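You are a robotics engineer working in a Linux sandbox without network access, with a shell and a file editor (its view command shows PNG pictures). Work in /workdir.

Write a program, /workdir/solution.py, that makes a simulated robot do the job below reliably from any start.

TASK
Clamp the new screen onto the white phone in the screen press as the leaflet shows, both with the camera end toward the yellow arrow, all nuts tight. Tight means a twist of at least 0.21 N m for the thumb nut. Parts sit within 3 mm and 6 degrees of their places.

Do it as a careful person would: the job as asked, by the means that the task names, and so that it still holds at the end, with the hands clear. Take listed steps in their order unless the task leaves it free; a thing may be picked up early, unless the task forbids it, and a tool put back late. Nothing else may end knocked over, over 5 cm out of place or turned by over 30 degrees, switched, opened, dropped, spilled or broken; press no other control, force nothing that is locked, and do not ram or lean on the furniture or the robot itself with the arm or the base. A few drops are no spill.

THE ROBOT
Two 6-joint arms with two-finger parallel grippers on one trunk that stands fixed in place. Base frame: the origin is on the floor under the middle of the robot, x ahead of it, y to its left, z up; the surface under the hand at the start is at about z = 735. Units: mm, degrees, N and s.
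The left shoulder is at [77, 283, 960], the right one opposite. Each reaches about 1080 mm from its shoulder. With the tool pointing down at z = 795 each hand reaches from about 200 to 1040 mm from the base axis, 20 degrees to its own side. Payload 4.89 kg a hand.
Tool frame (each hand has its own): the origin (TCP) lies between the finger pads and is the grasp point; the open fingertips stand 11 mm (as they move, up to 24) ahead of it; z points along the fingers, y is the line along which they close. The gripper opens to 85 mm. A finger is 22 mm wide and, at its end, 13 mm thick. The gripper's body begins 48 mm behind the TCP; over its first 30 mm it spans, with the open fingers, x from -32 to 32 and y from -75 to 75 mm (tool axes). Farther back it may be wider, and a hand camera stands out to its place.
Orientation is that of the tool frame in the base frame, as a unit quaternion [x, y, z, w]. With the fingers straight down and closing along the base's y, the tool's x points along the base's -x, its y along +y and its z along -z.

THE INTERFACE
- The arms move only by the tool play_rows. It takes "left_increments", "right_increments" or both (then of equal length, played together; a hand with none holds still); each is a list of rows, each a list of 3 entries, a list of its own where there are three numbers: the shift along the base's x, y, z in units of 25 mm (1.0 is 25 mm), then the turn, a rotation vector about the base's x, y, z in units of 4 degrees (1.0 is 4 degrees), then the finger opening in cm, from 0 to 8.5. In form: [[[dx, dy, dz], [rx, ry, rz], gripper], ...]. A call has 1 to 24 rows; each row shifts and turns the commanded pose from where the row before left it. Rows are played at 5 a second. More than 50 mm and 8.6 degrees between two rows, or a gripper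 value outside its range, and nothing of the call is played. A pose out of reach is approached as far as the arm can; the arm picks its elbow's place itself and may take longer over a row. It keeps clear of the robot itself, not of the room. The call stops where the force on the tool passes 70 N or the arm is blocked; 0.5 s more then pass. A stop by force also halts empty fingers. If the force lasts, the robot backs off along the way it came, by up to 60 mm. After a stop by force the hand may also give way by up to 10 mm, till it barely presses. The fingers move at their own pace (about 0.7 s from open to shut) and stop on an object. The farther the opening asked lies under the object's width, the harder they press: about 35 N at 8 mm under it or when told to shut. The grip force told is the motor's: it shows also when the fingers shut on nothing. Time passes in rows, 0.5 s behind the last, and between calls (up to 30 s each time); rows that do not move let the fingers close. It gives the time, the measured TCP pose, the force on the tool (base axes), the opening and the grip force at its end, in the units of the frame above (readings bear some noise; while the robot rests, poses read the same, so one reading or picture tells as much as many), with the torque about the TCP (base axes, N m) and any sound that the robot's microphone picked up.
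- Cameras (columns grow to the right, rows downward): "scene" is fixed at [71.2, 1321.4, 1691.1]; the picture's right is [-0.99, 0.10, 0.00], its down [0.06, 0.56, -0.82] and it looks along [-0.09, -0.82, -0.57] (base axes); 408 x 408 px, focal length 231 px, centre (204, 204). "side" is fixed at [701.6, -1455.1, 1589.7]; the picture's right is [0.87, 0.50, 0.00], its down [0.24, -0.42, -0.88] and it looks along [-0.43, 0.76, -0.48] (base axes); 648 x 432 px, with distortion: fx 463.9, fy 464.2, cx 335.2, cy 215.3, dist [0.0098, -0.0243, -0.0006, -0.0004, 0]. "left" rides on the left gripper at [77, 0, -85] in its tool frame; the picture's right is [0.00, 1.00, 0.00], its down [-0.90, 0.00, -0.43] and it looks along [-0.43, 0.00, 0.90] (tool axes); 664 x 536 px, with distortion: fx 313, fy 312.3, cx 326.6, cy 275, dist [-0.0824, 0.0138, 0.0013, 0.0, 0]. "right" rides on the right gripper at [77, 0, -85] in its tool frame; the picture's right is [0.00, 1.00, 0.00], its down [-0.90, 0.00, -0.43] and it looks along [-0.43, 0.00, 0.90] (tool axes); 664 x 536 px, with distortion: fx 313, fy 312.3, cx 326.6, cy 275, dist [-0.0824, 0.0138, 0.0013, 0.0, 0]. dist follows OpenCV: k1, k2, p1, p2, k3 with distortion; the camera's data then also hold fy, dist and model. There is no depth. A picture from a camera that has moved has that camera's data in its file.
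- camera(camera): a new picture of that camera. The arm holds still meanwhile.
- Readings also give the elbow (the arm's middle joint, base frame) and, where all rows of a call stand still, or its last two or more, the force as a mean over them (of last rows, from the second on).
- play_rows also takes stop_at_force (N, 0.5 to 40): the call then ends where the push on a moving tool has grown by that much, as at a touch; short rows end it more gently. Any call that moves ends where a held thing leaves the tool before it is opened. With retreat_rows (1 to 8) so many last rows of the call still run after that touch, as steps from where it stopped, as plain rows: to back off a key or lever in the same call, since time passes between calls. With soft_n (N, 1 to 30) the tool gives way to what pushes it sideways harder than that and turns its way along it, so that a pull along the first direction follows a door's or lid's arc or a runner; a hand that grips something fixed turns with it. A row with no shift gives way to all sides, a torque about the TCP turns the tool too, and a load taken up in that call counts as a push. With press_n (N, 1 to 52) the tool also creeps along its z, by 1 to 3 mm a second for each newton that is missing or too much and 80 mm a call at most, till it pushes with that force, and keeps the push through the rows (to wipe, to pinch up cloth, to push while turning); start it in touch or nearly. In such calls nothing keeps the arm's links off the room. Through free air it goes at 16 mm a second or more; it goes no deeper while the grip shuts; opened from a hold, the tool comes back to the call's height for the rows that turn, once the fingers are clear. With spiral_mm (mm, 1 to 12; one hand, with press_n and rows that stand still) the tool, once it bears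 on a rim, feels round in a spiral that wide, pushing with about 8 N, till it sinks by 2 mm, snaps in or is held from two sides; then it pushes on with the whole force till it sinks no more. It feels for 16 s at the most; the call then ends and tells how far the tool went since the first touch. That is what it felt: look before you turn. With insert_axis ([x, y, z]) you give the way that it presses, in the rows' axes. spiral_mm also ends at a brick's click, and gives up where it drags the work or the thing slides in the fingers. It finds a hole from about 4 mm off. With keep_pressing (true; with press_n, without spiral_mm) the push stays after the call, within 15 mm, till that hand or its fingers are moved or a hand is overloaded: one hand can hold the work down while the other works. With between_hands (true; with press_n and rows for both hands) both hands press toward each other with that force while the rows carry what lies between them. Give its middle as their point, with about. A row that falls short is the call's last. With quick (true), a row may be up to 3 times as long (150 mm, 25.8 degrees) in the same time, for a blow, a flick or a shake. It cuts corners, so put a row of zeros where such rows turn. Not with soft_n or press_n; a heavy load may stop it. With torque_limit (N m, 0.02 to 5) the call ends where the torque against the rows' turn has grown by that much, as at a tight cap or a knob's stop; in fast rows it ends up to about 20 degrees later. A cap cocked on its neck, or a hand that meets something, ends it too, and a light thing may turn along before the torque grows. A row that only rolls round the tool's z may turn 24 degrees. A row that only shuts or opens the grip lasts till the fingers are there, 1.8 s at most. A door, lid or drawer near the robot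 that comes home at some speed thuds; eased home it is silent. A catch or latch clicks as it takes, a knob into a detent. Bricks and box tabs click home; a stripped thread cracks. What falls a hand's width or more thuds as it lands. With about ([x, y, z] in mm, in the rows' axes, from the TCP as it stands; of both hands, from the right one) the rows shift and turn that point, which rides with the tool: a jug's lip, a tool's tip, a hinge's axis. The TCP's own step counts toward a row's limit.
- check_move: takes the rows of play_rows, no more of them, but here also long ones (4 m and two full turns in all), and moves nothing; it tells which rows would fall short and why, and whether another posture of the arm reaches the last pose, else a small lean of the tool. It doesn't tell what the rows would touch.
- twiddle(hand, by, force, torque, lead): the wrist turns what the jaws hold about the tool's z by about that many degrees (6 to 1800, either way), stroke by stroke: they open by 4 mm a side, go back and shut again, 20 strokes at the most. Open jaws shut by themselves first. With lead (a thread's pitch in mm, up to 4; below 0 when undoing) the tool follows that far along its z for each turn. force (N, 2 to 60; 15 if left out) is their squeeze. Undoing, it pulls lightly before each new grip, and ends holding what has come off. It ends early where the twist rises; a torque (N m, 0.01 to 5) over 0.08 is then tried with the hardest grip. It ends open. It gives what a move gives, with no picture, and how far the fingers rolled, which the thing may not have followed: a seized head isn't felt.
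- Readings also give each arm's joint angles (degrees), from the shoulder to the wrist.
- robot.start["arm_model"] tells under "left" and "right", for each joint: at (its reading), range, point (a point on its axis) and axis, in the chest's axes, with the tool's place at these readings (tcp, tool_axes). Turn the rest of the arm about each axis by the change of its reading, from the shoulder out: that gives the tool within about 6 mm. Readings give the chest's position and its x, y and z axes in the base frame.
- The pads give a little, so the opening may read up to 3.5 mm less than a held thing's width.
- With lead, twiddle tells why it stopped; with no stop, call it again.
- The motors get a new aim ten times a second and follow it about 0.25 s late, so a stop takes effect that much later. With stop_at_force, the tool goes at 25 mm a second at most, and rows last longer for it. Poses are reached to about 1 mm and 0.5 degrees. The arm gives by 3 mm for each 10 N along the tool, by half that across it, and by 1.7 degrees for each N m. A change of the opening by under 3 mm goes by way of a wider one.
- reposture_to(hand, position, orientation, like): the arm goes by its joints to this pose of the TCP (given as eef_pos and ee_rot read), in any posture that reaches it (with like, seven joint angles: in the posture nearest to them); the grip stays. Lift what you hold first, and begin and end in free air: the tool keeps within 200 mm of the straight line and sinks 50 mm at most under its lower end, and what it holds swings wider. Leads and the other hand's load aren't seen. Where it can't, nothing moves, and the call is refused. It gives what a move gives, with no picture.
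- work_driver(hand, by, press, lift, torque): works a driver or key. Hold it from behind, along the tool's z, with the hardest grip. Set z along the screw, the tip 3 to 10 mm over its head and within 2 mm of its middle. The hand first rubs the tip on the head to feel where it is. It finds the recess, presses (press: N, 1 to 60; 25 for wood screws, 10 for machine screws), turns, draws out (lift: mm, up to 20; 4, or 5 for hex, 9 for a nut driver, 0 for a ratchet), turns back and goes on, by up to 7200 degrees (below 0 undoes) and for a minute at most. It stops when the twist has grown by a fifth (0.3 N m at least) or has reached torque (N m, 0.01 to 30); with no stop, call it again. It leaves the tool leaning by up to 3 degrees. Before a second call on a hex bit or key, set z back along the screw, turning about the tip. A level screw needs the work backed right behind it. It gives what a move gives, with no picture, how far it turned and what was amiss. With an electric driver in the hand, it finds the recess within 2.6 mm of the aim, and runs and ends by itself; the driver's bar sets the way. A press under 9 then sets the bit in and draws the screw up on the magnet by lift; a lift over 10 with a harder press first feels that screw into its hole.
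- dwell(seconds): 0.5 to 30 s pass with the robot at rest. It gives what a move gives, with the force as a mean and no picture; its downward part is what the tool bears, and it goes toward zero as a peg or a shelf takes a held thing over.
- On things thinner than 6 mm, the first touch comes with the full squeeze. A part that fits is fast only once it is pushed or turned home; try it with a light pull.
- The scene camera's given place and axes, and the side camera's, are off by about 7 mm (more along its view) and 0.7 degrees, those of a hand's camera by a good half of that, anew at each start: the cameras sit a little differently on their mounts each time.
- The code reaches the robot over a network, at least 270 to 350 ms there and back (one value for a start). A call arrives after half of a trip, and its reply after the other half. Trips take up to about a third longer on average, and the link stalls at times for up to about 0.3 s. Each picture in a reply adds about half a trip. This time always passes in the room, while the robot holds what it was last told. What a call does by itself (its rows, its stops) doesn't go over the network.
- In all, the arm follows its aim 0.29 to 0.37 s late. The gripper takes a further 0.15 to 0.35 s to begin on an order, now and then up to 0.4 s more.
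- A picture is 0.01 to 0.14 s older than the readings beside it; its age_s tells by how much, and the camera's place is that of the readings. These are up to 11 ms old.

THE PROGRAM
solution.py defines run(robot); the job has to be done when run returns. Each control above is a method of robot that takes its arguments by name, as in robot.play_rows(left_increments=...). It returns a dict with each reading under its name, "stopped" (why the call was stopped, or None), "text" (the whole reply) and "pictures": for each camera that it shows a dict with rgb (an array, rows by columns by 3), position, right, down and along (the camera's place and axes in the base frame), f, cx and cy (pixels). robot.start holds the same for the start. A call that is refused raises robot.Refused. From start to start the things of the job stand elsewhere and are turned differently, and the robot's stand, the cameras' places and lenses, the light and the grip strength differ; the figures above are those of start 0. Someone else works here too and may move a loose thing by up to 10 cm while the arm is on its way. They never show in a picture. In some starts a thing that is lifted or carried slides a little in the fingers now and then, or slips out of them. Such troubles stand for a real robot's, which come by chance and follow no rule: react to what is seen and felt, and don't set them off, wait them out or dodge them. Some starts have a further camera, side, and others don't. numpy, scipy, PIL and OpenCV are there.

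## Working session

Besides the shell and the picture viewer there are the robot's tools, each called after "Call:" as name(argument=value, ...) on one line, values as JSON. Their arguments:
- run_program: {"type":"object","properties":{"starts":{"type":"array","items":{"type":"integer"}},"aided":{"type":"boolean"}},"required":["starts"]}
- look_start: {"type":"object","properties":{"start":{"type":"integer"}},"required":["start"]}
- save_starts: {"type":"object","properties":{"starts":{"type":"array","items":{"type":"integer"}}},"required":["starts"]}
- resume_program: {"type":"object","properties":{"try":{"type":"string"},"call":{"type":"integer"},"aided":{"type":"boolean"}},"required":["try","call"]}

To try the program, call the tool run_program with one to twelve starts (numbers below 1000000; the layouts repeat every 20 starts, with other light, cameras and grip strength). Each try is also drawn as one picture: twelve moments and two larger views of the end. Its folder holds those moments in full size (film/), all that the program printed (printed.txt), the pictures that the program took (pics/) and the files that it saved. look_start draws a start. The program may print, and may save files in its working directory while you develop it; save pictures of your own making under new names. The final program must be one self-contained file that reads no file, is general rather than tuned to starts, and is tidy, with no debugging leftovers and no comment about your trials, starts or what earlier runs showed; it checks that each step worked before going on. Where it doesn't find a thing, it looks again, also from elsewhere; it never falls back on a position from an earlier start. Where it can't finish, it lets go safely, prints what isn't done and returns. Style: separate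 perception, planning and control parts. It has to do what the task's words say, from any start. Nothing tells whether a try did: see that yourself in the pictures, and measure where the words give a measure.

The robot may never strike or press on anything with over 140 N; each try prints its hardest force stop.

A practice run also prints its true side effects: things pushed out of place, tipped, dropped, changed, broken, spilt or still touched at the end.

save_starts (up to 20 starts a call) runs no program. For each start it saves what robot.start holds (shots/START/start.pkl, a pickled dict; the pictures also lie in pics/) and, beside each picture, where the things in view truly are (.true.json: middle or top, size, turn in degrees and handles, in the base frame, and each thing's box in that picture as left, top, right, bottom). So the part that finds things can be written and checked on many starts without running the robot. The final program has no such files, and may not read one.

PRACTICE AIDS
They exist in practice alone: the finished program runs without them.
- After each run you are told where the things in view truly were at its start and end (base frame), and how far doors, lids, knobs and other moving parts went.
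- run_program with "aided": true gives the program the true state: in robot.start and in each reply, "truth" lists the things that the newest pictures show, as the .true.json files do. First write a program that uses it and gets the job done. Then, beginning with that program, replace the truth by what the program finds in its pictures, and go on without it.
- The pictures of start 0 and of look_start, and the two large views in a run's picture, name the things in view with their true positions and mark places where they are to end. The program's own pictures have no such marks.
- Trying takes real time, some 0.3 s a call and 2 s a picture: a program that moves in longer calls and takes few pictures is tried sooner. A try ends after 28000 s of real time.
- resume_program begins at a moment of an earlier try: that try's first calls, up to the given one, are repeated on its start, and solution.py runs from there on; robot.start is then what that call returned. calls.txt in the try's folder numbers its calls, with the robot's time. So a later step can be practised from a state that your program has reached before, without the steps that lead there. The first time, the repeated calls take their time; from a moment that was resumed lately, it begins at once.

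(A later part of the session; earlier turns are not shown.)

Call:
run_program(starts=[132,134,135,136,137,138,140,141,142,143,153,159])

```text
start 132: the program ran to its end; ended at 1841 s after 556 calls; force stops 0; side effects: none; picture: runs/023_start132/film.png
truly, at the start (base frame, mm): screen press base middle [427.0, 0.0, 774.0], turned -90.0 degrees; red rubber bed middle [418.0, 218.0, 746.0], turned -158.0 degrees; white phone body middle [624.0, 135.0, 746.0], turned 70.0 degrees; new screen middle [605.0, 0.0, 745.0], turned -90.0 degrees; yellow rubber pad middle [596.0, -63.0, 748.0], turned -62.0 degrees; pressure plate middle [515.0, -175.0, 746.0], turned -83.0 degrees; cross bar middle [413.0, 199.0, 741.0], turned -90.0 degrees; cross bar middle [412.0, 147.0, 741.0], turned -90.0 degrees; rubber buffer middle [351.0, 96.0, 743.0], turned -85.0 degrees; rubber buffer middle [312.0, 146.0, 743.0], turned 36.0 degrees; rubber buffer middle [508.0, 184.0, 743.0], turned -87.0 degrees; rubber buffer middle [609.0, 209.0, 743.0], turned -100.0 degrees; thumb nut middle [355.0, -162.0, 744.0], turned -180.0 degrees; thumb nut middle [403.0, -127.0, 744.0], turned -168.0 degrees; thumb nut middle [652.0, -232.0, 744.0], turned -16.0 degrees; thumb nut middle [346.0, -231.0, 744.0], turned -46.0 degrees
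truly, at the end (base frame, mm): screen press base middle [427.0, 0.0, 774.0], turned -90.0 degrees; red rubber bed middle [427.0, 0.0, 753.0], turned 90.0 degrees; white phone body middle [427.0, 0.0, 757.0], turned -90.0 degrees; new screen middle [427.0, 0.0, 761.0], turned -90.0 degrees; yellow rubber pad middle [427.0, 0.0, 765.0], turned -90.0 degrees; pressure plate middle [427.0, 0.0, 772.0], turned -90.0 degrees; cross bar middle [390.0, 0.0, 781.0], turned 0.0 degrees; cross bar middle [463.0, 1.0, 781.0], turned 1.0 degrees; rubber buffer middle [463.0, -46.0, 791.0], turned -41.0 degrees; rubber buffer middle [390.0, 46.0, 791.0], turned 98.0 degrees; rubber buffer middle [462.0, 46.0, 791.0], turned -102.0 degrees; rubber buffer middle [391.0, -46.0, 792.0], turned -158.0 degrees; thumb nut middle [391.0, -46.0, 805.0], turned -145.0 degrees; thumb nut middle [463.0, 46.0, 804.0], turned 68.0 degrees; thumb nut middle [391.0, 46.0, 804.0], turned -55.0 degrees; thumb nut middle [463.0, -46.0, 804.0], turned -115.0 degrees
The screen is clamped onto the phone and all four nuts are tight.

start 134: the program ran to its end; ended at 2139 s after 633 calls; force stops 0; side effects: none; picture: runs/023_start134/film.png
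truly, at the start (base frame, mm): screen press base middle [332.0, -9.0, 774.0], turned -87.0 degrees; red rubber bed middle [402.0, 180.0, 744.0], turned -136.0 degrees; white phone body middle [531.0, 36.0, 749.0], turned 174.0 degrees; new screen middle [505.0, 0.0, 745.0], turned -90.0 degrees; yellow rubber pad middle [505.0, -82.0, 747.0], turned -90.0 degrees; pressure plate middle [569.0, -251.0, 745.0], turned 5.0 degrees; cross bar middle [382.0, 234.0, 741.0], turned 92.0 degrees; cross bar middle [275.0, 119.0, 741.0], turned -73.0 degrees; rubber buffer middle [253.0, 173.0, 743.0], turned 180.0 degrees; rubber buffer middle [276.0, 209.0, 743.0], turned -103.0 degrees; rubber buffer middle [590.0, 190.0, 743.0], turned 63.0 degrees; rubber buffer middle [320.0, -135.0, 743.0], turned 162.0 degrees; thumb nut middle [500.0, -222.0, 744.0], turned 45.0 degrees; thumb nut middle [348.0, -185.0, 744.0], turned 63.0 degrees; thumb nut middle [489.0, -163.0, 744.0], turned -5.0 degrees; thumb nut middle [407.0, -122.0, 744.0], turned -109.0 degrees
truly, at the end (base frame, mm): screen press base middle [332.0, -9.0, 774.0], turned -87.0 degrees; red rubber bed middle [332.0, -9.0, 753.0], turned -87.0 degrees; white phone body middle [332.0, -9.0, 757.0], turned -87.0 degrees; new screen middle [332.0, -9.0, 761.0], turned -87.0 degrees; yellow rubber pad middle [332.0, -9.0, 765.0], turned -87.0 degrees; pressure plate middle [332.0, -9.0, 772.0], turned 93.0 degrees; cross bar middle [297.0, -10.0, 781.0], turned 3.0 degrees; cross bar middle [368.0, -7.0, 781.0], turned -178.0 degrees; rubber buffer middle [370.0, -53.0, 791.0], turned 137.0 degrees; rubber buffer middle [299.0, -57.0, 792.0], turned -119.0 degrees; rubber buffer middle [294.0, 35.0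, 791.0], turned 37.0 degrees; rubber buffer middle [366.0, 39.0, 791.0], turned 164.0 degrees; thumb nut middle [371.0, -53.0, 804.0], turned -26.0 degrees; thumb nut middle [366.0, 39.0, 804.0], turned -82.0 degrees; thumb nut middle [294.0, 35.0, 804.0], turned 53.0 degrees; thumb nut middle [299.0, -57.0, 805.0], turned -158.0 degrees
Setback with the thumb nut: the fingers did not close on the thumb nut
Stopped: the nuts keep giving. Not done: tighten the nuts.

start 135: the program ran to its end; ended at 1674 s after 524 calls; force stops 0; side effects: none; picture: runs/023_start135/film.png
truly, at the start (base frame, mm): screen press base middle [327.0, 0.0, 774.0], turned -90.0 degrees; red rubber bed middle [495.0, 185.0, 747.0], turned -88.0 degrees; white phone body middle [547.0, 55.0, 748.0], turned 79.0 degrees; new screen middle [505.0, 0.0, 745.0], turned -90.0 degrees; yellow rubber pad middle [535.0, -66.0, 745.0], turned -96.0 degrees; pressure plate middle [524.0, -163.0, 749.0], turned -81.0 degrees; cross bar middle [323.0, 109.0, 741.0], turned -78.0 degrees; cross bar middle [349.0, 175.0, 741.0], turned -79.0 degrees; rubber buffer middle [451.0, 104.0, 743.0], turned -141.0 degrees; rubber buffer middle [593.0, 124.0, 743.0], turned -179.0 degrees; thumb nut middle [320.0, -110.0, 744.0], turned 50.0 degrees; thumb nut middle [330.0, -208.0, 744.0], turned 38.0 degrees; thumb nut middle [409.0, -207.0, 744.0], turned -7.0 degrees; thumb nut middle [394.0, -145.0, 744.0], turned 95.0 degrees; leaflet middle [744.0, 7.0, 868.0], turned -86.0 degrees; black tray middle [535.0, 396.0, 746.0], turned -90.0 degrees
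truly, at the end (base frame, mm): screen press base middle [327.0, 0.0, 774.0], turned -90.0 degrees; red rubber bed middle [327.0, -1.0, 753.0], turned -90.0 degrees; white phone body middle [327.0, 0.0, 757.0], turned -90.0 degrees; new screen middle [327.0, 0.0, 761.0], turned -90.0 degrees; yellow rubber pad middle [327.0, 0.0, 765.0], turned -90.0 degrees; pressure plate middle [327.0, 0.0, 772.0], turned -90.0 degrees; cross bar middle [362.0, 0.0, 781.0], turned 0.0 degrees; cross bar middle [292.0, 0.0, 781.0], turned 0.0 degrees; rubber buffer middle [291.0, -47.0, 791.0], turned -81.0 degrees; rubber buffer middle [291.0, 45.0, 791.0], turned -118.0 degrees; thumb nut middle [363.0, 46.0, 804.0], turned -91.0 degrees; thumb nut middle [363.0, -46.0, 804.0], turned -42.0 degrees; thumb nut middle [291.0, 46.0, 804.0], turned 147.0 degrees; thumb nut middle [291.0, -46.0, 804.0], turned 107.0 degrees; brown mailer right front ear middle [272.0, -772.0, 738.0], turned to -0.0 degrees (shut 90.0, open 0.0); mended green phone middle [300.0, -960.0, 743.0], turned -90.0 degrees
truly, parts that move: brown mailer right front ear turns from 90 (shut) to 0 (open) degrees: -0 at the start, -0 to -0 on the way, -0 at the end
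Setback with the thumb nut: the fingers did not close on the thumb nut
The screen is clamped onto the phone and all four nuts are tight.

start 136: the program ran to its end; ended at 2007 s after 691 calls; force stops 0; side effects: none; picture: runs/023_start136/film.png
truly, at the start (base frame, mm): screen press base middle [370.0, -37.0, 774.0], turned -86.0 degrees; red rubber bed middle [543.0, 122.0, 747.0], turned -91.0 degrees; white phone body middle [568.0, -26.0, 748.0], turned 59.0 degrees; new screen middle [549.0, -57.0, 745.0], turned -95.0 degrees; yellow rubber pad middle [555.0, -140.0, 747.0], turned -90.0 degrees; pressure plate middle [570.0, -249.0, 749.0], turned -71.0 degrees; cross bar middle [414.0, 197.0, 741.0], turned -52.0 degrees; cross bar middle [308.0, 177.0, 741.0], turned 22.0 degrees; rubber buffer middle [507.0, 64.0, 743.0], turned 130.0 degrees; rubber buffer middle [321.0, 92.0, 743.0], turned -140.0 degrees; rubber buffer middle [427.0, 110.0, 743.0], turned -35.0 degrees; rubber buffer middle [600.0, 184.0, 743.0], turned 72.0 degrees; thumb nut middle [345.0, -152.0, 744.0], turned -106.0 degrees; thumb nut middle [392.0, -206.0, 744.0], turned 154.0 degrees; thumb nut middle [339.0, -226.0, 744.0], turned -4.0 degrees; address label middle [423.0, -385.0, 810.0], turned -90.0 degrees
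truly, at the end (base frame, mm): screen press base middle [370.0, -37.0, 774.0], turned -86.0 degrees; red rubber bed middle [370.0, -37.0, 753.0], turned -86.0 degrees; white phone body middle [370.0, -37.0, 757.0], turned -86.0 degrees; new screen middle [370.0, -36.0, 761.0], turned -86.0 degrees; yellow rubber pad middle [370.0, -37.0, 765.0], turned -85.0 degrees; pressure plate middle [370.0, -37.0, 772.0], turned -86.0 degrees; cross bar middle [405.0, -34.0, 781.0], turned 4.0 degrees; cross bar middle [334.0, -40.0, 781.0], turned 5.0 degrees; rubber buffer middle [409.0, -80.0, 791.0], turned -150.0 degrees; rubber buffer middle [402.0, 12.0, 791.0], turned -137.0 degrees; rubber buffer middle [338.0, -85.0, 792.0], turned -42.0 degrees; rubber buffer middle [330.0, 6.0, 791.0], turned 102.0 degrees; thumb nut middle [402.0, 12.0, 804.0], turned 100.0 degrees; thumb nut middle [409.0, -80.0, 804.0], turned -139.0 degrees; brown mailer right front ear middle [321.0, -822.0, 738.0], turned to -0.0 degrees (shut 90.0, open 0.0); mended green phone middle [350.0, -1010.0, 743.0], turned -90.0 degrees
truly, parts that move: brown mailer left inner wall turns from 90 (shut) to 0 (open) degrees: -0 at the start, -0 to -0 on the way, -0 at the end; brown mailer right front ear turns from 90 (shut) to 0 (open) degrees: -0 at the start, -0 to -0 on the way, -0 at the end
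Setback with the pressure plate: the fingers did not close on the pressure plate
Setback with the thumb nut: the thumb nut slipped out of the fingers
Setback with the thumb nut: the thumb nut is not seen in the fingers
Setback with the thumb nut: the thumb nut is not seen in the fingers
Setback with the thumb nut: the thumb nut could not be turned: the grip shut on nothing
The screen is clamped onto the phone and all four nuts are tight.

start 137: the program ran to its end; ended at 1669 s after 604 calls; force stops 0; side effects: none; picture: runs/023_start137/film.png
truly, at the start (base frame, mm): screen press base middle [321.0, 3.0, 774.0], turned -87.0 degrees; red rubber bed middle [505.0, 180.0, 747.0], turned -90.0 degrees; white phone body middle [499.0, 100.0, 747.0], turned -88.0 degrees; new screen middle [505.0, 0.0, 745.0], turned -90.0 degrees; yellow rubber pad middle [481.0, -62.0, 748.0], turned 149.0 degrees; pressure plate middle [498.0, -190.0, 749.0], turned -82.0 degrees; cross bar middle [317.0, 238.0, 741.0], turned -62.0 degrees; cross bar middle [325.0, 163.0, 741.0], turned -90.0 degrees; rubber buffer middle [315.0, 118.0, 743.0], turned 1.0 degrees; rubber buffer middle [497.0, 254.0, 742.0], turned 151.0 degrees; thumb nut middle [340.0, -160.0, 744.0], turned 8.0 degrees; thumb nut middle [393.0, -166.0, 744.0], turned -158.0 degrees; address label middle [373.0, -335.0, 810.0], turned -90.0 degrees; label feeder middle [416.0, -335.0, 772.0], turned -90.0 degrees; leaflet middle [747.0, -68.0, 868.0], turned -95.0 degrees; black tray middle [535.0, 396.0, 746.0], turned -90.0 degrees
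truly, at the end (base frame, mm): screen press base middle [321.0, 3.0, 774.0], turned -87.0 degrees; red rubber bed middle [320.0, 3.0, 753.0], turned -87.0 degrees; white phone body middle [321.0, 3.0, 757.0], turned -87.0 degrees; new screen middle [321.0, 3.0, 761.0], turned -86.0 degrees; yellow rubber pad middle [321.0, 3.0, 765.0], turned 93.0 degrees; pressure plate middle [320.0, 3.0, 772.0], turned -86.0 degrees; cross bar middle [285.0, 1.0, 781.0], turned 4.0 degrees; cross bar middle [356.0, 6.0, 781.0], turned 4.0 degrees; rubber buffer middle [359.0, -40.0, 791.0], turned 111.0 degrees; thumb nut middle [354.0, 51.0, 804.0], turned -149.0 degrees; thumb nut middle [359.0, -41.0, 804.0], turned -75.0 degrees; thumb nut middle [288.0, -45.0, 805.0], turned -126.0 degrees; thumb nut middle [282.0, 47.0, 804.0], turned -11.0 degrees; brown mailer right front ear middle [271.0, -772.0, 738.0], turned to -0.0 degrees (shut 90.0, open 0.0); mended green phone middle [300.0, -960.0, 743.0], turned -90.0 degrees; brown mailer right inner wall middle [352.0, -851.0, 738.0], turned to -0.0 degrees (shut 90.0, open 0.0)
truly, parts that move: brown mailer left inner wall turns from 90 (shut) to 0 (open) degrees: -0 at the start, -0 to -0 on the way, -0 at the end; brown mailer left back ear turns from 90 (shut) to 0 (open) degrees: 0 at the start, 0 to 0 on the way, 0 at the end; brown mailer left lid wing turns from 90 (shut) to 0 (open) degrees: 0 at the start, 0 to 0 on the way, 0 at the end; brown mailer left wall top turns from 90 (shut) to 0 (open) degrees: -0 at the start, -0 to -0 on the way, -0 at the end; brown mailer left outer wall turns from 90 (shut) to 0 (open) degrees: -0 at the start, -0 to -0 on the way, -0 at the end; brown mailer right front ear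 turns from 90 (shut) to 0 (open) degrees: -0 at the start, -0 to -0 on the way, -0 at the end; brown mailer right inner wall turns from 90 (shut) to 0 (open) degrees: -0 at the start, -0 to -0 on the way, -0 at the end
The screen is clamped onto the phone and all four nuts are tight.

start 138: the program ran to its end; ended at 2527 s after 851 calls; force stops 0; side effects: none; picture: runs/023_start138/film.png
truly, at the start (base frame, mm): screen press base middle [325.0, 58.0, 774.0], turned 92.0 degrees; red rubber bed middle [493.0, 270.0, 745.0], turned -91.0 degrees; white phone body middle [560.0, 166.0, 745.0], turned -78.0 degrees; new screen middle [523.0, 99.0, 742.0], turned -88.0 degrees; yellow rubber pad middle [582.0, -128.0, 739.0], turned -15.0 degrees; pressure plate middle [354.0, -105.0, 742.0], turned -105.0 degrees; cross bar middle [394.0, 261.0, 741.0], turned -92.0 degrees; cross bar middle [331.0, 212.0, 741.0], turned -90.0 degrees; rubber buffer middle [276.0, 165.0, 743.0], turned -60.0 degrees; rubber buffer middle [538.0, -12.0, 743.0], turned -171.0 degrees; rubber buffer middle [590.0, 274.0, 743.0], turned -171.0 degrees; rubber buffer middle [440.0, 197.0, 743.0], turned -66.0 degrees; thumb nut middle [250.0, -62.0, 744.0], turned -132.0 degrees; thumb nut middle [344.0, -182.0, 744.0], turned 101.0 degrees; thumb nut middle [224.0, -202.0, 744.0], turned 134.0 degrees; thumb nut middle [471.0, -178.0, 744.0], turned -164.0 degrees
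truly, at the end (base frame, mm): screen press base middle [324.0, 58.0, 774.0], turned 92.0 degrees; red rubber bed middle [324.0, 58.0, 753.0], turned -88.0 degrees; white phone body middle [324.0, 58.0, 757.0], turned 92.0 degrees; new screen middle [324.0, 58.0, 761.0], turned 93.0 degrees; yellow rubber pad middle [324.0, 58.0, 765.0], turned 93.0 degrees; pressure plate middle [325.0, 58.0, 772.0], turned -87.0 degrees; cross bar middle [359.0, 60.0, 781.0], turned -178.0 degrees; cross bar middle [288.0, 57.0, 781.0], turned -178.0 degrees; rubber buffer middle [289.0, 11.0, 791.0], turned -74.0 degrees; rubber buffer middle [286.0, 103.0, 791.0], turned -141.0 degrees; rubber buffer middle [362.0, 14.0, 791.0], turned 172.0 degrees; rubber buffer middle [358.0, 106.0, 791.0], turned -75.0 degrees; thumb nut middle [358.0, 106.0, 804.0], turned 144.0 degrees; thumb nut middle [290.0, 11.0, 804.0], turned -56.0 degrees; thumb nut middle [362.0, 14.0, 804.0], turned -76.0 degrees; thumb nut middle [286.0, 103.0, 804.0], turned 56.0 degrees
Setback with the screen: the fingers did not close on the screen
Setback with the screen: the fingers did not close on the screen
Setback with the screen: the fingers did not close on the screen
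Setback with the screen: the fingers did not close on the screen
Setback with the screen: the screen slipped out of the fingers
The screen is clamped onto the phone and all four nuts are tight.

start 140: the program ran to its end; ended at 1611 s after 496 calls; force stops 0; side effects: none; picture: runs/023_start140/film.png
truly, at the start (base frame, mm): screen press base middle [433.0, 14.0, 774.0], turned -82.0 degrees; red rubber bed middle [598.0, 200.0, 746.0], turned 90.0 degrees; white phone body middle [599.0, 58.0, 748.0], turned 2.0 degrees; new screen middle [605.0, 0.0, 745.0], turned -90.0 degrees; yellow rubber pad middle [618.0, -63.0, 747.0], turned -104.0 degrees; pressure plate middle [623.0, -183.0, 749.0], turned 106.0 degrees; cross bar middle [435.0, 211.0, 741.0], turned -99.0 degrees; cross bar middle [443.0, 143.0, 741.0], turned -102.0 degrees; rubber buffer middle [657.0, 125.0, 743.0], turned -123.0 degrees; rubber buffer middle [522.0, -102.0, 743.0], turned -63.0 degrees; rubber buffer middle [448.0, -183.0, 743.0], turned -50.0 degrees; thumb nut middle [326.0, 138.0, 744.0], turned -88.0 degrees; thumb nut middle [371.0, -108.0, 744.0], turned -73.0 degrees; thumb nut middle [427.0, -128.0, 744.0], turned -59.0 degrees; thumb nut middle [352.0, -172.0, 744.0], turned -12.0 degrees; address label middle [473.0, -335.0, 810.0], turned -90.0 degrees
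truly, at the end (base frame, mm): screen press base middle [432.0, 14.0, 774.0], turned -82.0 degrees; red rubber bed middle [432.0, 14.0, 753.0], turned 98.0 degrees; white phone body middle [433.0, 14.0, 757.0], turned -82.0 degrees; new screen middle [432.0, 14.0, 761.0], turned -82.0 degrees; yellow rubber pad middle [432.0, 14.0, 765.0], turned -82.0 degrees; pressure plate middle [432.0, 14.0, 772.0], turned 98.0 degrees; cross bar middle [398.0, 8.0, 781.0], turned 8.0 degrees; cross bar middle [468.0, 19.0, 781.0], turned 8.0 degrees; rubber buffer middle [403.0, -36.0, 792.0], turned -114.0 degrees; rubber buffer middle [461.0, 65.0, 791.0], turned -40.0 degrees; thumb nut middle [390.0, 55.0, 804.0], turned 119.0 degrees; thumb nut middle [461.0, 65.0, 804.0], turned 162.0 degrees; thumb nut middle [403.0, -37.0, 805.0], turned -36.0 degrees; thumb nut middle [474.0, -26.0, 804.0], turned -66.0 degrees; smartphone frame middle [-128.0, -1035.0, 755.0], turned -180.0 degrees; brown mailer right front ear middle [371.0, -772.0, 738.0], turned to -0.0 degrees (shut 90.0, open 0.0)
truly, parts that move: brown mailer right front ear turns from 90 (shut) to 0 (open) degrees: -0 at the start, -0 to -0 on the way, -0 at the end
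The screen is clamped onto the phone and all four nuts are tight.

start 141: the program ran to its end; ended at 1684 s after 498 calls; force stops 0; side effects: none; picture: runs/023_start141/film.png
truly, at the start (base frame, mm): screen press base middle [420.0, -110.0, 774.0], turned -90.0 degrees; red rubber bed middle [647.0, 117.0, 743.0], turned 76.0 degrees; white phone body middle [637.0, -3.0, 747.0], turned -94.0 degrees; new screen middle [605.0, -100.0, 745.0], turned -92.0 degrees; yellow rubber pad middle [597.0, -138.0, 747.0], turned -83.0 degrees; pressure plate middle [581.0, -255.0, 748.0], turned -90.0 degrees; cross bar middle [435.0, 118.0, 741.0], turned -89.0 degrees; cross bar middle [435.0, 56.0, 741.0], turned -93.0 degrees; rubber buffer middle [469.0, -241.0, 743.0], turned -39.0 degrees; rubber buffer middle [320.0, -5.0, 743.0], turned -26.0 degrees; rubber buffer middle [350.0, 119.0, 743.0], turned -108.0 degrees; rubber buffer middle [522.0, 23.0, 743.0], turned 38.0 degrees; thumb nut middle [624.0, -324.0, 744.0], turned -69.0 degrees; thumb nut middle [402.0, -267.0, 744.0], turned 18.0 degrees; thumb nut middle [418.0, -354.0, 743.0], turned 52.0 degrees; thumb nut middle [352.0, -294.0, 744.0], turned -100.0 degrees
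truly, at the end (base frame, mm): screen press base middle [419.0, -110.0, 774.0], turned -90.0 degrees; red rubber bed middle [419.0, -110.0, 753.0], turned 90.0 degrees; white phone body middle [420.0, -110.0, 757.0], turned -90.0 degrees; new screen middle [419.0, -110.0, 761.0], turned -90.0 degrees; yellow rubber pad middle [419.0, -110.0, 765.0], turned -89.0 degrees; pressure plate middle [419.0, -110.0, 772.0], turned -90.0 degrees; cross bar middle [384.0, -111.0, 781.0], turned 0.0 degrees; cross bar middle [456.0, -109.0, 781.0], turned 0.0 degrees; rubber buffer middle [455.0, -63.0, 791.0], turned -26.0 degrees; rubber buffer middle [383.0, -64.0, 791.0], turned 20.0 degrees; rubber buffer middle [455.0, -155.0, 791.0], turned -93.0 degrees; rubber buffer middle [383.0, -156.0, 792.0], turned 37.0 degrees; thumb nut middle [456.0, -156.0, 804.0], turned -143.0 degrees; thumb nut middle [455.0, -64.0, 804.0], turned -124.0 degrees; thumb nut middle [383.0, -64.0, 804.0], turned -79.0 degrees; thumb nut middle [384.0, -156.0, 805.0], turned -88.0 degrees
The screen is clamped onto the phone and all four nuts are tight.

start 142: the program ran to its end; ended at 2423 s after 708 calls; force stops 0; side effects: none; picture: runs/023_start142/film.png
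truly, at the start (base frame, mm): screen press base middle [316.0, -23.0, 774.0], turned -88.0 degrees; red rubber bed middle [458.0, 182.0, 747.0], turned 89.0 degrees; white phone body middle [583.0, 167.0, 740.0], turned -2.0 degrees; new screen middle [506.0, 12.0, 745.0], turned -93.0 degrees; yellow rubber pad middle [469.0, -70.0, 747.0], turned 158.0 degrees; pressure plate middle [466.0, -205.0, 748.0], turned -88.0 degrees; cross bar middle [415.0, 225.0, 741.0], turned 177.0 degrees; cross bar middle [294.0, 194.0, 741.0], turned 81.0 degrees; rubber buffer middle [294.0, 122.0, 743.0], turned -117.0 degrees; rubber buffer middle [274.0, 77.0, 743.0], turned -141.0 degrees; rubber buffer middle [359.0, 129.0, 743.0], turned -150.0 degrees; thumb nut middle [283.0, -149.0, 744.0], turned -135.0 degrees; thumb nut middle [558.0, -72.0, 744.0], turned -131.0 degrees; thumb nut middle [225.0, -143.0, 744.0], turned -32.0 degrees; thumb nut middle [285.0, -204.0, 744.0], turned -138.0 degrees; label feeder middle [416.0, -335.0, 772.0], turned -90.0 degrees
truly, at the end (base frame, mm): screen press base middle [316.0, -23.0, 774.0], turned -88.0 degrees; red rubber bed middle [316.0, -23.0, 753.0], turned 92.0 degrees; white phone body middle [316.0, -23.0, 757.0], turned -88.0 degrees; new screen middle [317.0, -23.0, 761.0], turned -88.0 degrees; yellow rubber pad middle [316.0, -23.0, 765.0], turned -88.0 degrees; pressure plate middle [316.0, -23.0, 772.0], turned -89.0 degrees; cross bar middle [281.0, -23.0, 781.0], turned -178.0 degrees; cross bar middle [353.0, -22.0, 781.0], turned 1.0 degrees; rubber buffer middle [279.0, 22.0, 791.0], turned -151.0 degrees; rubber buffer middle [351.0, 24.0, 791.0], turned -155.0 degrees; rubber buffer middle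 [353.0, -68.0, 791.0], turned -159.0 degrees; rubber buffer middle [282.0, -70.0, 791.0], turned -160.0 degrees; thumb nut middle [351.0, 24.0, 804.0], turned 78.0 degrees; thumb nut middle [354.0, -68.0, 804.0], turned 74.0 degrees; thumb nut middle [279.0, 22.0, 804.0], turned 24.0 degrees; thumb nut middle [282.0, -70.0, 804.0], turned -144.0 degrees
Setback with the pressure plate: the fingers did not get down beside the pressure plate
Stopped: the nuts keep giving. Not done: tighten the nuts.

start 143: the program ran to its end; ended at 1346 s after 682 calls; force stops 0; side effects: none; picture: runs/023_start143/film.png
truly, at the start (base frame, mm): screen press base middle [382.0, 18.0, 774.0], turned -93.0 degrees; red rubber bed middle [469.0, 204.0, 744.0], turned 155.0 degrees; white phone body middle [607.0, 87.0, 745.0], turned 90.0 degrees; new screen middle [555.0, 0.0, 745.0], turned -90.0 degrees; yellow rubber pad middle [589.0, -78.0, 746.0], turned -78.0 degrees; pressure plate middle [617.0, -241.0, 745.0], turned 4.0 degrees; cross bar middle [323.0, 243.0, 741.0], turned 45.0 degrees; cross bar middle [375.0, 163.0, 741.0], turned -90.0 degrees; rubber buffer middle [367.0, 125.0, 743.0], turned -111.0 degrees; rubber buffer middle [319.0, -143.0, 743.0], turned 75.0 degrees; rubber buffer middle [515.0, -154.0, 743.0], turned 54.0 degrees; rubber buffer middle [509.0, 57.0, 743.0], turned -73.0 degrees; thumb nut middle [367.0, -165.0, 744.0], turned 30.0 degrees; thumb nut middle [427.0, -237.0, 744.0], turned 45.0 degrees; thumb nut middle [388.0, -92.0, 744.0], turned 83.0 degrees; thumb nut middle [310.0, -204.0, 744.0], turned -124.0 degrees
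truly, at the end (base frame, mm): screen press base middle [382.0, 18.0, 774.0], turned -93.0 degrees; red rubber bed middle [382.0, 18.0, 753.0], turned 87.0 degrees; white phone body middle [383.0, 18.0, 759.0], turned -93.0 degrees; new screen middle [383.0, 18.0, 763.0], turned -93.0 degrees; yellow rubber pad middle [382.0, 18.0, 766.0], turned -93.0 degrees; pressure plate middle [383.0, 18.0, 774.0], turned -93.0 degrees; cross bar middle [419.0, 16.0, 783.0], turned -3.0 degrees; cross bar middle [442.0, 117.0, 741.0], turned -90.0 degrees; rubber buffer middle [367.0, 125.0, 743.0], turned -111.0 degrees; rubber buffer middle [319.0, -143.0, 743.0], turned 75.0 degrees; rubber buffer middle [515.0, -154.0, 743.0], turned 54.0 degrees; rubber buffer middle [509.0, 57.0, 743.0], turned -73.0 degrees; thumb nut middle [367.0, -165.0, 744.0], turned 30.0 degrees; thumb nut middle [427.0, -237.0, 744.0], turned 45.0 degrees; thumb nut middle [388.0, -92.0, 744.0], turned 83.0 degrees; thumb nut middle [310.0, -204.0, 744.0], turned -124.0 degrees
Setback with the red bed: the red bed slipped out of the fingers
Setback with the cross bar: the cross bar is not seen in its place
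Setback with the cross bar: the cross bar does not go into its place
Setback with the cross bar: it is not to be found within reach
Setback with the cross bar: it is not to be found within reach
Setback with the cross bar: it is not to be found within reach
Setback with the cross bar: it is not to be found within reach
Setback with the cross bar: it is not to be found within reach
Setback with the cross bar: it is not to be found within reach
Setback with the cross bar: it is not to be found within reach
Setback with the cross bar: it is not to be found within reach
Setback with the cross bar: it is not to be found within reach
Stopped: no success with the cross bar in 8 attempts. Not done: fit the cross bar, fit the buffer, fit the buffer, fit the buffer, fit the buffer, fit the thumb nut, fit the thumb nut, fit the thumb nut, fit the thumb nut, tighten the nuts.

start 153: the program ran to its end; ended at 1724 s after 581 calls; force stops 1, the hardest at 70 N; side effects: none; picture: runs/023_start153/film.png
truly, at the start (base frame, mm): screen press base middle [390.0, -42.0, 774.0], turned -91.0 degrees; red rubber bed middle [502.0, 155.0, 744.0], turned -60.0 degrees; white phone body middle [555.0, 40.0, 747.0], turned -90.0 degrees; new screen middle [555.0, -50.0, 745.0], turned -90.0 degrees; yellow rubber pad middle [574.0, -120.0, 746.0], turned 87.0 degrees; pressure plate middle [572.0, -243.0, 749.0], turned 63.0 degrees; cross bar middle [375.0, 165.0, 741.0], turned -90.0 degrees; cross bar middle [354.0, 96.0, 741.0], turned -86.0 degrees; rubber buffer middle [257.0, 72.0, 742.0], turned 145.0 degrees; rubber buffer middle [292.0, 156.0, 743.0], turned 172.0 degrees; rubber buffer middle [304.0, -194.0, 743.0], turned 6.0 degrees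; rubber buffer middle [443.0, 62.0, 743.0], turned 17.0 degrees; thumb nut middle [316.0, -146.0, 744.0], turned 15.0 degrees; thumb nut middle [372.0, -231.0, 744.0], turned -38.0 degrees; thumb nut middle [428.0, -153.0, 744.0], turned -17.0 degrees; thumb nut middle [446.0, -206.0, 744.0], turned -102.0 degrees
truly, at the end (base frame, mm): screen press base middle [389.0, -42.0, 774.0], turned -91.0 degrees; red rubber bed middle [389.0, -42.0, 753.0], turned -92.0 degrees; white phone body middle [390.0, -42.0, 757.0], turned -92.0 degrees; new screen middle [389.0, -42.0, 761.0], turned -92.0 degrees; yellow rubber pad middle [390.0, -42.0, 765.0], turned 89.0 degrees; pressure plate middle [389.0, -42.0, 772.0], turned 88.0 degrees; cross bar middle [354.0, -42.0, 781.0], turned -1.0 degrees; cross bar middle [425.0, -43.0, 781.0], turned -1.0 degrees; rubber buffer middle [355.0, 4.0, 791.0], turned -155.0 degrees; rubber buffer middle [352.0, -88.0, 792.0], turned -160.0 degrees; rubber buffer middle [424.0, -90.0, 791.0], turned 51.0 degrees; rubber buffer middle [426.0, 2.0, 791.0], turned 17.0 degrees; thumb nut middle [426.0, 3.0, 804.0], turned -130.0 degrees; thumb nut middle [355.0, 5.0, 804.0], turned 176.0 degrees; thumb nut middle [352.0, -87.0, 804.0], turned -45.0 degrees; thumb nut middle [424.0, -89.0, 804.0], turned 61.0 degrees
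Setback with the buffer: the buffer does not come up
The screen is clamped onto the phone and all four nuts are tight.

start 159: the program ran to its end; ended at 1869 s after 603 calls; force stops 0; side effects: none; picture: runs/023_start159/film.png
truly, at the start (base frame, mm): screen press base middle [627.0, 0.0, 774.0], turned -90.0 degrees; red rubber bed middle [781.0, 150.0, 745.0], turned -102.0 degrees; white phone body middle [757.0, 8.0, 749.0], turned 179.0 degrees; new screen middle [805.0, 11.0, 745.0], turned -90.0 degrees; yellow rubber pad middle [830.0, -59.0, 748.0], turned 1.0 degrees; pressure plate middle [798.0, -176.0, 749.0], turned -90.0 degrees; cross bar middle [634.0, 227.0, 741.0], turned -69.0 degrees; cross bar middle [625.0, 163.0, 741.0], turned -90.0 degrees; rubber buffer middle [556.0, 121.0, 743.0], turned -151.0 degrees; rubber buffer middle [602.0, 99.0, 743.0], turned -93.0 degrees; rubber buffer middle [503.0, -67.0, 742.0], turned -70.0 degrees; rubber buffer middle [509.0, 149.0, 743.0], turned -60.0 degrees; thumb nut middle [581.0, -171.0, 744.0], turned -36.0 degrees; thumb nut middle [680.0, -180.0, 744.0], turned 90.0 degrees; thumb nut middle [644.0, -135.0, 744.0], turned -88.0 degrees; thumb nut middle [534.0, -233.0, 744.0], turned -71.0 degrees
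truly, at the end (base frame, mm): screen press base middle [627.0, 0.0, 774.0], turned -90.0 degrees; red rubber bed middle [627.0, 0.0, 753.0], turned -90.0 degrees; white phone body middle [627.0, 1.0, 757.0], turned -90.0 degrees; new screen middle [627.0, 0.0, 761.0], turned -90.0 degrees; yellow rubber pad middle [627.0, 0.0, 765.0], turned -90.0 degrees; pressure plate middle [627.0, 0.0, 772.0], turned -90.0 degrees; cross bar middle [590.0, 1.0, 781.0], turned 0.0 degrees; cross bar middle [663.0, 1.0, 781.0], turned 0.0 degrees; rubber buffer middle [591.0, -46.0, 792.0], turned -151.0 degrees; rubber buffer middle [662.0, 46.0, 791.0], turned -79.0 degrees; rubber buffer middle [662.0, -45.0, 791.0], turned -38.0 degrees; rubber buffer middle [591.0, 46.0, 791.0], turned -21.0 degrees; thumb nut middle [663.0, 46.0, 804.0], turned -170.0 degrees; thumb nut middle [663.0, -46.0, 804.0], turned 5.0 degrees; thumb nut middle [591.0, -46.0, 805.0], turned 123.0 degrees; thumb nut middle [591.0, 46.0, 804.0], turned 139.0 degrees
Setback with the red bed: the fingers did not get down beside the red bed
The screen is clamped onto the phone and all four nuts are tight.
```

```bash
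cd /workdir; for s in 134 142; do echo "--- $s"; awk '/== tighten/{f=1} f' runs/023_start$s/log.txt | grep -E "twiddle|==|seat" | cut -c1-290 | sed 's/F\[[^]]*\]//; s/ w=[0-9.]* g=[0-9.]*//' | grep twiddle | head -32; done
```

```text
--- 134
  [twiddle 1152 0.3 T[0.0, 0.03, -0.01]] #404 t=1260.7 (365.7,38.7,821.8) y93.0 t0.6   ['fingers rolled: 732.0', 'strokes: 7']
  [twiddle 420 0.3 T[0.02, 0.02, -0.02]] #405 t=1274.3 (365.8,39.0,821.8) y73.8 t0.7  the twist at the wrist rose to the torque asked for ['fingers rolled: 18.0', 'strokes: 2']
  [twiddle 1152 0.3 T[0.01, 0.02, 0.0]] #416 t=1352.0 (298.8,-57.0,822.6) y41.3 t0.2  the twist at the wrist rose to the torque asked for ['fingers rolled: 613.0', 'strokes: 8']
  [twiddle 1152 0.3 T[0.0, 0.01, -0.01]] #428 t=1424.2 (370.6,-53.4,822.2) y44.0 t0.4  it turns too hard, or the strokes slip, at about 0.21 N m ['fingers rolled: 583.0', 'strokes: 6']
  [twiddle 569 0.3 T[0.0, -0.02, 0.01]] #429 t=1450.2 (370.9,-53.3,822.1) y129.8 t0.2  the twist at the wrist rose to the torque asked for ['fingers rolled: 61.0', 'strokes: 3']
  [twiddle 1152 0.3 T[0.0, -0.06, -0.01]] #439 t=1528.6 (294.0,35.0,822.1) y115.9 t0.3  the twist at the wrist rose to the torque asked for ['fingers rolled: 741.0', 'strokes: 7']
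  [twiddle 1152 0.3 T[-0.03, 0.0, 0.0]] #450 t=1584.1 (366.2,38.5,819.9) y108.2 t0.3  the twist at the wrist rose to the torque asked for ['fingers rolled: 145.0', 'strokes: 5']
  [twiddle 1152 0.3 T[0.03, 0.0, -0.02]] #462 t=1616.1 (298.5,-56.9,820.8) y87.2 t0.2  the twist at the wrist rose to the torque asked for ['fingers rolled: 18.0', 'strokes: 2']
  [twiddle 1152 0.3 T[-0.03, -0.01, 0.0]] #472 t=1645.1 (370.4,-53.0,821.0) y84.8 t0.1  the twist at the wrist rose to the torque asked for ['fingers rolled: 8.0', 'strokes: 2']
  [twiddle 1152 0.3 T[-0.03, 0.0, 0.01]] #483 t=1675.3 (294.3,34.8,821.2) y107.1 t0.0  the twist at the wrist rose to the torque asked for ['fingers rolled: 7.0', 'strokes: 2']
  [twiddle 1152 0.3 T[0.02, 0.03, -0.01]] #496 t=1722.2 (366.0,38.4,821.1) y119.7 t0.1  the twist at the wrist rose to the torque asked for ['fingers rolled: 165.0', 'strokes: 4']
  [twiddle 1152 0.3 T[-0.02, 0.0, -0.02]] #510 t=1756.7 (298.6,-56.4,820.8) y87.2 t0.2  the twist at the wrist rose to the torque asked for ['fingers rolled: 18.0', 'strokes: 2']
  [twiddle 1152 0.3 T[-0.01, -0.01, 0.03]] #521 t=1786.2 (370.6,-53.8,821.7) y84.6 t0.2  the twist at the wrist rose to the torque asked for ['fingers rolled: 8.0', 'strokes: 2']
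  [twiddle 1152 0.3 T[-0.01, -0.01, 0.0]] #531 t=1814.0 (294.2,34.2,821.0) y100.9 t0.2  the twist at the wrist rose to the torque asked for ['fingers rolled: 7.0', 'strokes: 2']
  [twiddle 1152 0.3 T[-0.01, 0.03, 0.0]] #542 t=1858.8 (365.6,39.5,821.0) y119.7 t0.3  the twist at the wrist rose to the torque asked for ['fingers rolled: 172.0', 'strokes: 4']
  [twiddle 1152 0.3 T[0.0, 0.0, -0.01]] #557 t=1894.3 (298.6,-56.3,821.5) y86.9 t0.3  the twist at the wrist rose to the torque asked for ['fingers rolled: 18.0', 'strokes: 2']
  [twiddle 1152 0.3 T[0.0, 0.02, 0.01]] #568 t=1924.4 (370.7,-52.2,820.8) y84.9 t0.1  the twist at the wrist rose to the torque asked for ['fingers rolled: 7.0', 'strokes: 2']
  [twiddle 1152 0.3 T[0.02, 0.03, -0.02]] #580 t=1955.4 (294.1,34.3,820.7) y94.6 t0.3  the twist at the wrist rose to the torque asked for ['fingers rolled: 7.0', 'strokes: 2']
  [twiddle 1152 0.3 T[-0.01, 0.01, 0.0]] #592 t=2012.2 (366.2,38.4,820.4) y119.2 t0.3  the twist at the wrist rose to the torque asked for ['fingers rolled: 154.0', 'strokes: 5']
  [twiddle 1152 0.3 T[0.03, -0.02, -0.01]] #602 t=2040.4 (298.6,-56.8,821.5) y87.2 t0.1  the twist at the wrist rose to the torque asked for ['fingers rolled: 18.0', 'strokes: 2']
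  [twiddle 1152 0.3 T[0.01, -0.01, 0.0]] #618 t=2078.3 (370.5,-53.6,820.8) y84.5 t0.2  the twist at the wrist rose to the torque asked for ['fingers rolled: 8.0', 'strokes: 2']
  [twiddle 1152 0.3 T[-0.02, 0.0, 0.01]] #629 t=2124.9 (293.7,35.1,821.0) y164.1 t0.3  the twist at the wrist rose to the torque asked for ['fingers rolled: 205.0', 'strokes: 4']
--- 142
  [twiddle 1152 0.3 T[0.02, 0.03, 0.01]] #490 t=1383.0 (351.0,24.3,821.3) y98.8 t0.3  the twist at the wrist rose to the torque asked for ['head pan, tilt: [5.4, 61.7]', 'fingers rolled: 964.0', 'strokes: 9']
  [twiddle 1152 0.3 T[0.0, -0.02, 0.0]] #501 t=1459.5 (282.0,-69.8,820.6) y101.8 t1.1  the twist at the wrist rose to the torque asked for ['head pan, tilt: [5.4, 61.7]', 'fingers rolled: 698.0', 'strokes: 7']
  [twiddle 1152 0.3 T[-0.03, 0.01, 0.01]] #511 t=1526.6 (353.5,-67.8,822.0) y7.9 t0.6  it turns too hard, or the strokes slip, at about 0.25 N m ['head pan, tilt: [5.4, 61.7]', 'fingers rolled: 640.0', 'strokes: 6']
  [twiddle 512 0.3 T[-0.01, 0.05, 0.0]] #512 t=1575.7 (353.5,-68.2,820.9) y47.4 t1.3  the twist at the wrist rose to the torque asked for ['head pan, tilt: [5.4, 61.7]', 'fingers rolled: 278.0', 'strokes: 5']
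  [twiddle 1152 0.3 T[-0.01, -0.04, 0.03]] #523 t=1666.0 (279.0,22.8,820.6) y71.4 t0.4  the twist at the wrist rose to the torque asked for ['head pan, tilt: [5.4, 61.7]', 'fingers rolled: 961.0', 'strokes: 8']
  [twiddle 1152 0.3 T[0.0, 0.03, 0.02]] #533 t=1736.1 (350.6,24.6,820.0) y142.9 t0.3  the twist at the wrist rose to the torque asked for ['head pan, tilt: [5.4, 61.7]', 'fingers rolled: 291.0', 'strokes: 8']
  [twiddle 1152 0.3 T[-0.02, -0.02, 0.02]] #543 t=1764.2 (281.8,-70.3,821.6) y100.9 t0.5  the twist at the wrist rose to the torque asked for ['head pan, tilt: [5.4, 61.7]', 'fingers rolled: 19.0', 'strokes: 2']
  [twiddle 1152 0.3 T[0.02, 0.0, 0.0]] #555 t=1795.9 (354.1,-68.1,821.6) y140.8 t0.3  the twist at the wrist rose to the torque asked for ['head pan, tilt: [5.4, 61.7]', 'fingers rolled: 41.0', 'strokes: 2']
  [twiddle 1152 0.3 T[0.01, -0.02, 0.01]] #566 t=1859.3 (279.0,22.0,821.9) y141.1 t0.5  the twist at the wrist rose to the torque asked for ['head pan, tilt: [5.4, 61.7]', 'fingers rolled: 312.0', 'strokes: 7']
  [twiddle 1152 0.3 T[0.02, 0.0, -0.01]] #576 t=1888.6 (349.9,24.9,820.0) y144.0 t0.1  the twist at the wrist rose to the torque asked for ['head pan, tilt: [5.4, 61.7]', 'fingers rolled: 40.0', 'strokes: 2']
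  [twiddle 1152 0.3 T[-0.01, 0.0, 0.0]] #587 t=1917.3 (282.0,-70.4,820.7) y101.1 t0.2  the twist at the wrist rose to the torque asked for ['head pan, tilt: [5.4, 61.7]', 'fingers rolled: 18.0', 'strokes: 2']
  [twiddle 1152 0.3 T[-0.02, 0.02, 0.0]] #600 t=2007.0 (353.8,-68.0,818.7) y-39.2 t0.4   ['head pan, tilt: [5.4, 61.7]', 'fingers rolled: 861.0', 'strokes: 8']
  [twiddle 291 0.3 T[0.01, 0.0, 0.01]] #601 t=2051.1 (353.7,-68.0,818.6) y95.5 t0.3  the twist at the wrist rose to the torque asked for ['head pan, tilt: [5.4, 61.7]', 'fingers rolled: 182.0', 'strokes: 5']
  [twiddle 1152 0.3 T[0.01, -0.03, 0.01]] #613 t=2081.2 (279.2,21.2,820.2) y94.6 t0.6  the twist at the wrist rose to the torque asked for ['head pan, tilt: [5.4, 61.7]', 'fingers rolled: 19.0', 'strokes: 2']
  [twiddle 1152 0.3 T[-0.01, 0.01, -0.03]] #623 t=2120.8 (350.8,24.3,820.8) y142.7 t0.1  the twist at the wrist rose to the torque asked for ['head pan, tilt: [5.4, 61.7]', 'fingers rolled: 101.0', 'strokes: 4']
  [twiddle 1152 0.3 T[-0.01, -0.01, 0.02]] #633 t=2148.7 (281.9,-70.0,821.3) y101.2 t0.4  the twist at the wrist rose to the torque asked for ['head pan, tilt: [5.4, 61.7]', 'fingers rolled: 19.0', 'strokes: 2']
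  [twiddle 1152 0.3 T[0.0, 0.02, 0.01]] #644 t=2229.8 (353.8,-68.1,818.2) y95.6 t0.5  the twist at the wrist rose to the torque asked for ['head pan, tilt: [5.4, 61.7]', 'fingers rolled: 599.0', 'strokes: 8']
  [twiddle 1152 0.3 T[0.02, -0.03, 0.02]] #655 t=2259.0 (279.1,21.0,820.2) y93.6 t0.1  the twist at the wrist rose to the torque asked for ['head pan, tilt: [5.4, 61.7]', 'fingers rolled: 18.0', 'strokes: 2']
  [twiddle 1152 0.3 T[0.03, 0.0, 0.01]] #668 t=2292.5 (351.1,24.2,821.0) y143.6 t0.3  the twist at the wrist rose to the torque asked for ['head pan, tilt: [5.4, 61.7]', 'fingers rolled: 41.0', 'strokes: 2']
  [twiddle 1152 0.3 T[0.04, 0.01, 0.04]] #679 t=2321.3 (281.8,-70.3,821.0) y100.9 t0.0  the twist at the wrist rose to the torque asked for ['head pan, tilt: [5.4, 61.7]', 'fingers rolled: 19.0', 'strokes: 2']
  [twiddle 1152 0.3 T[-0.03, -0.01, -0.03]] #691 t=2352.8 (354.6,-68.4,820.9) y140.6 t0.2  the twist at the wrist rose to the torque asked for ['head pan, tilt: [5.4, 61.7]', 'fingers rolled: 40.0', 'strokes: 2']
  [twiddle 1152 0.3 T[0.01, 0.01, 0.02]] #704 t=2407.7 (278.9,22.4,820.2) y90.5 t0.2  the twist at the wrist rose to the torque asked for ['head pan, tilt: [5.4, 61.7]', 'fingers rolled: 255.0', 'strokes: 5']
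```

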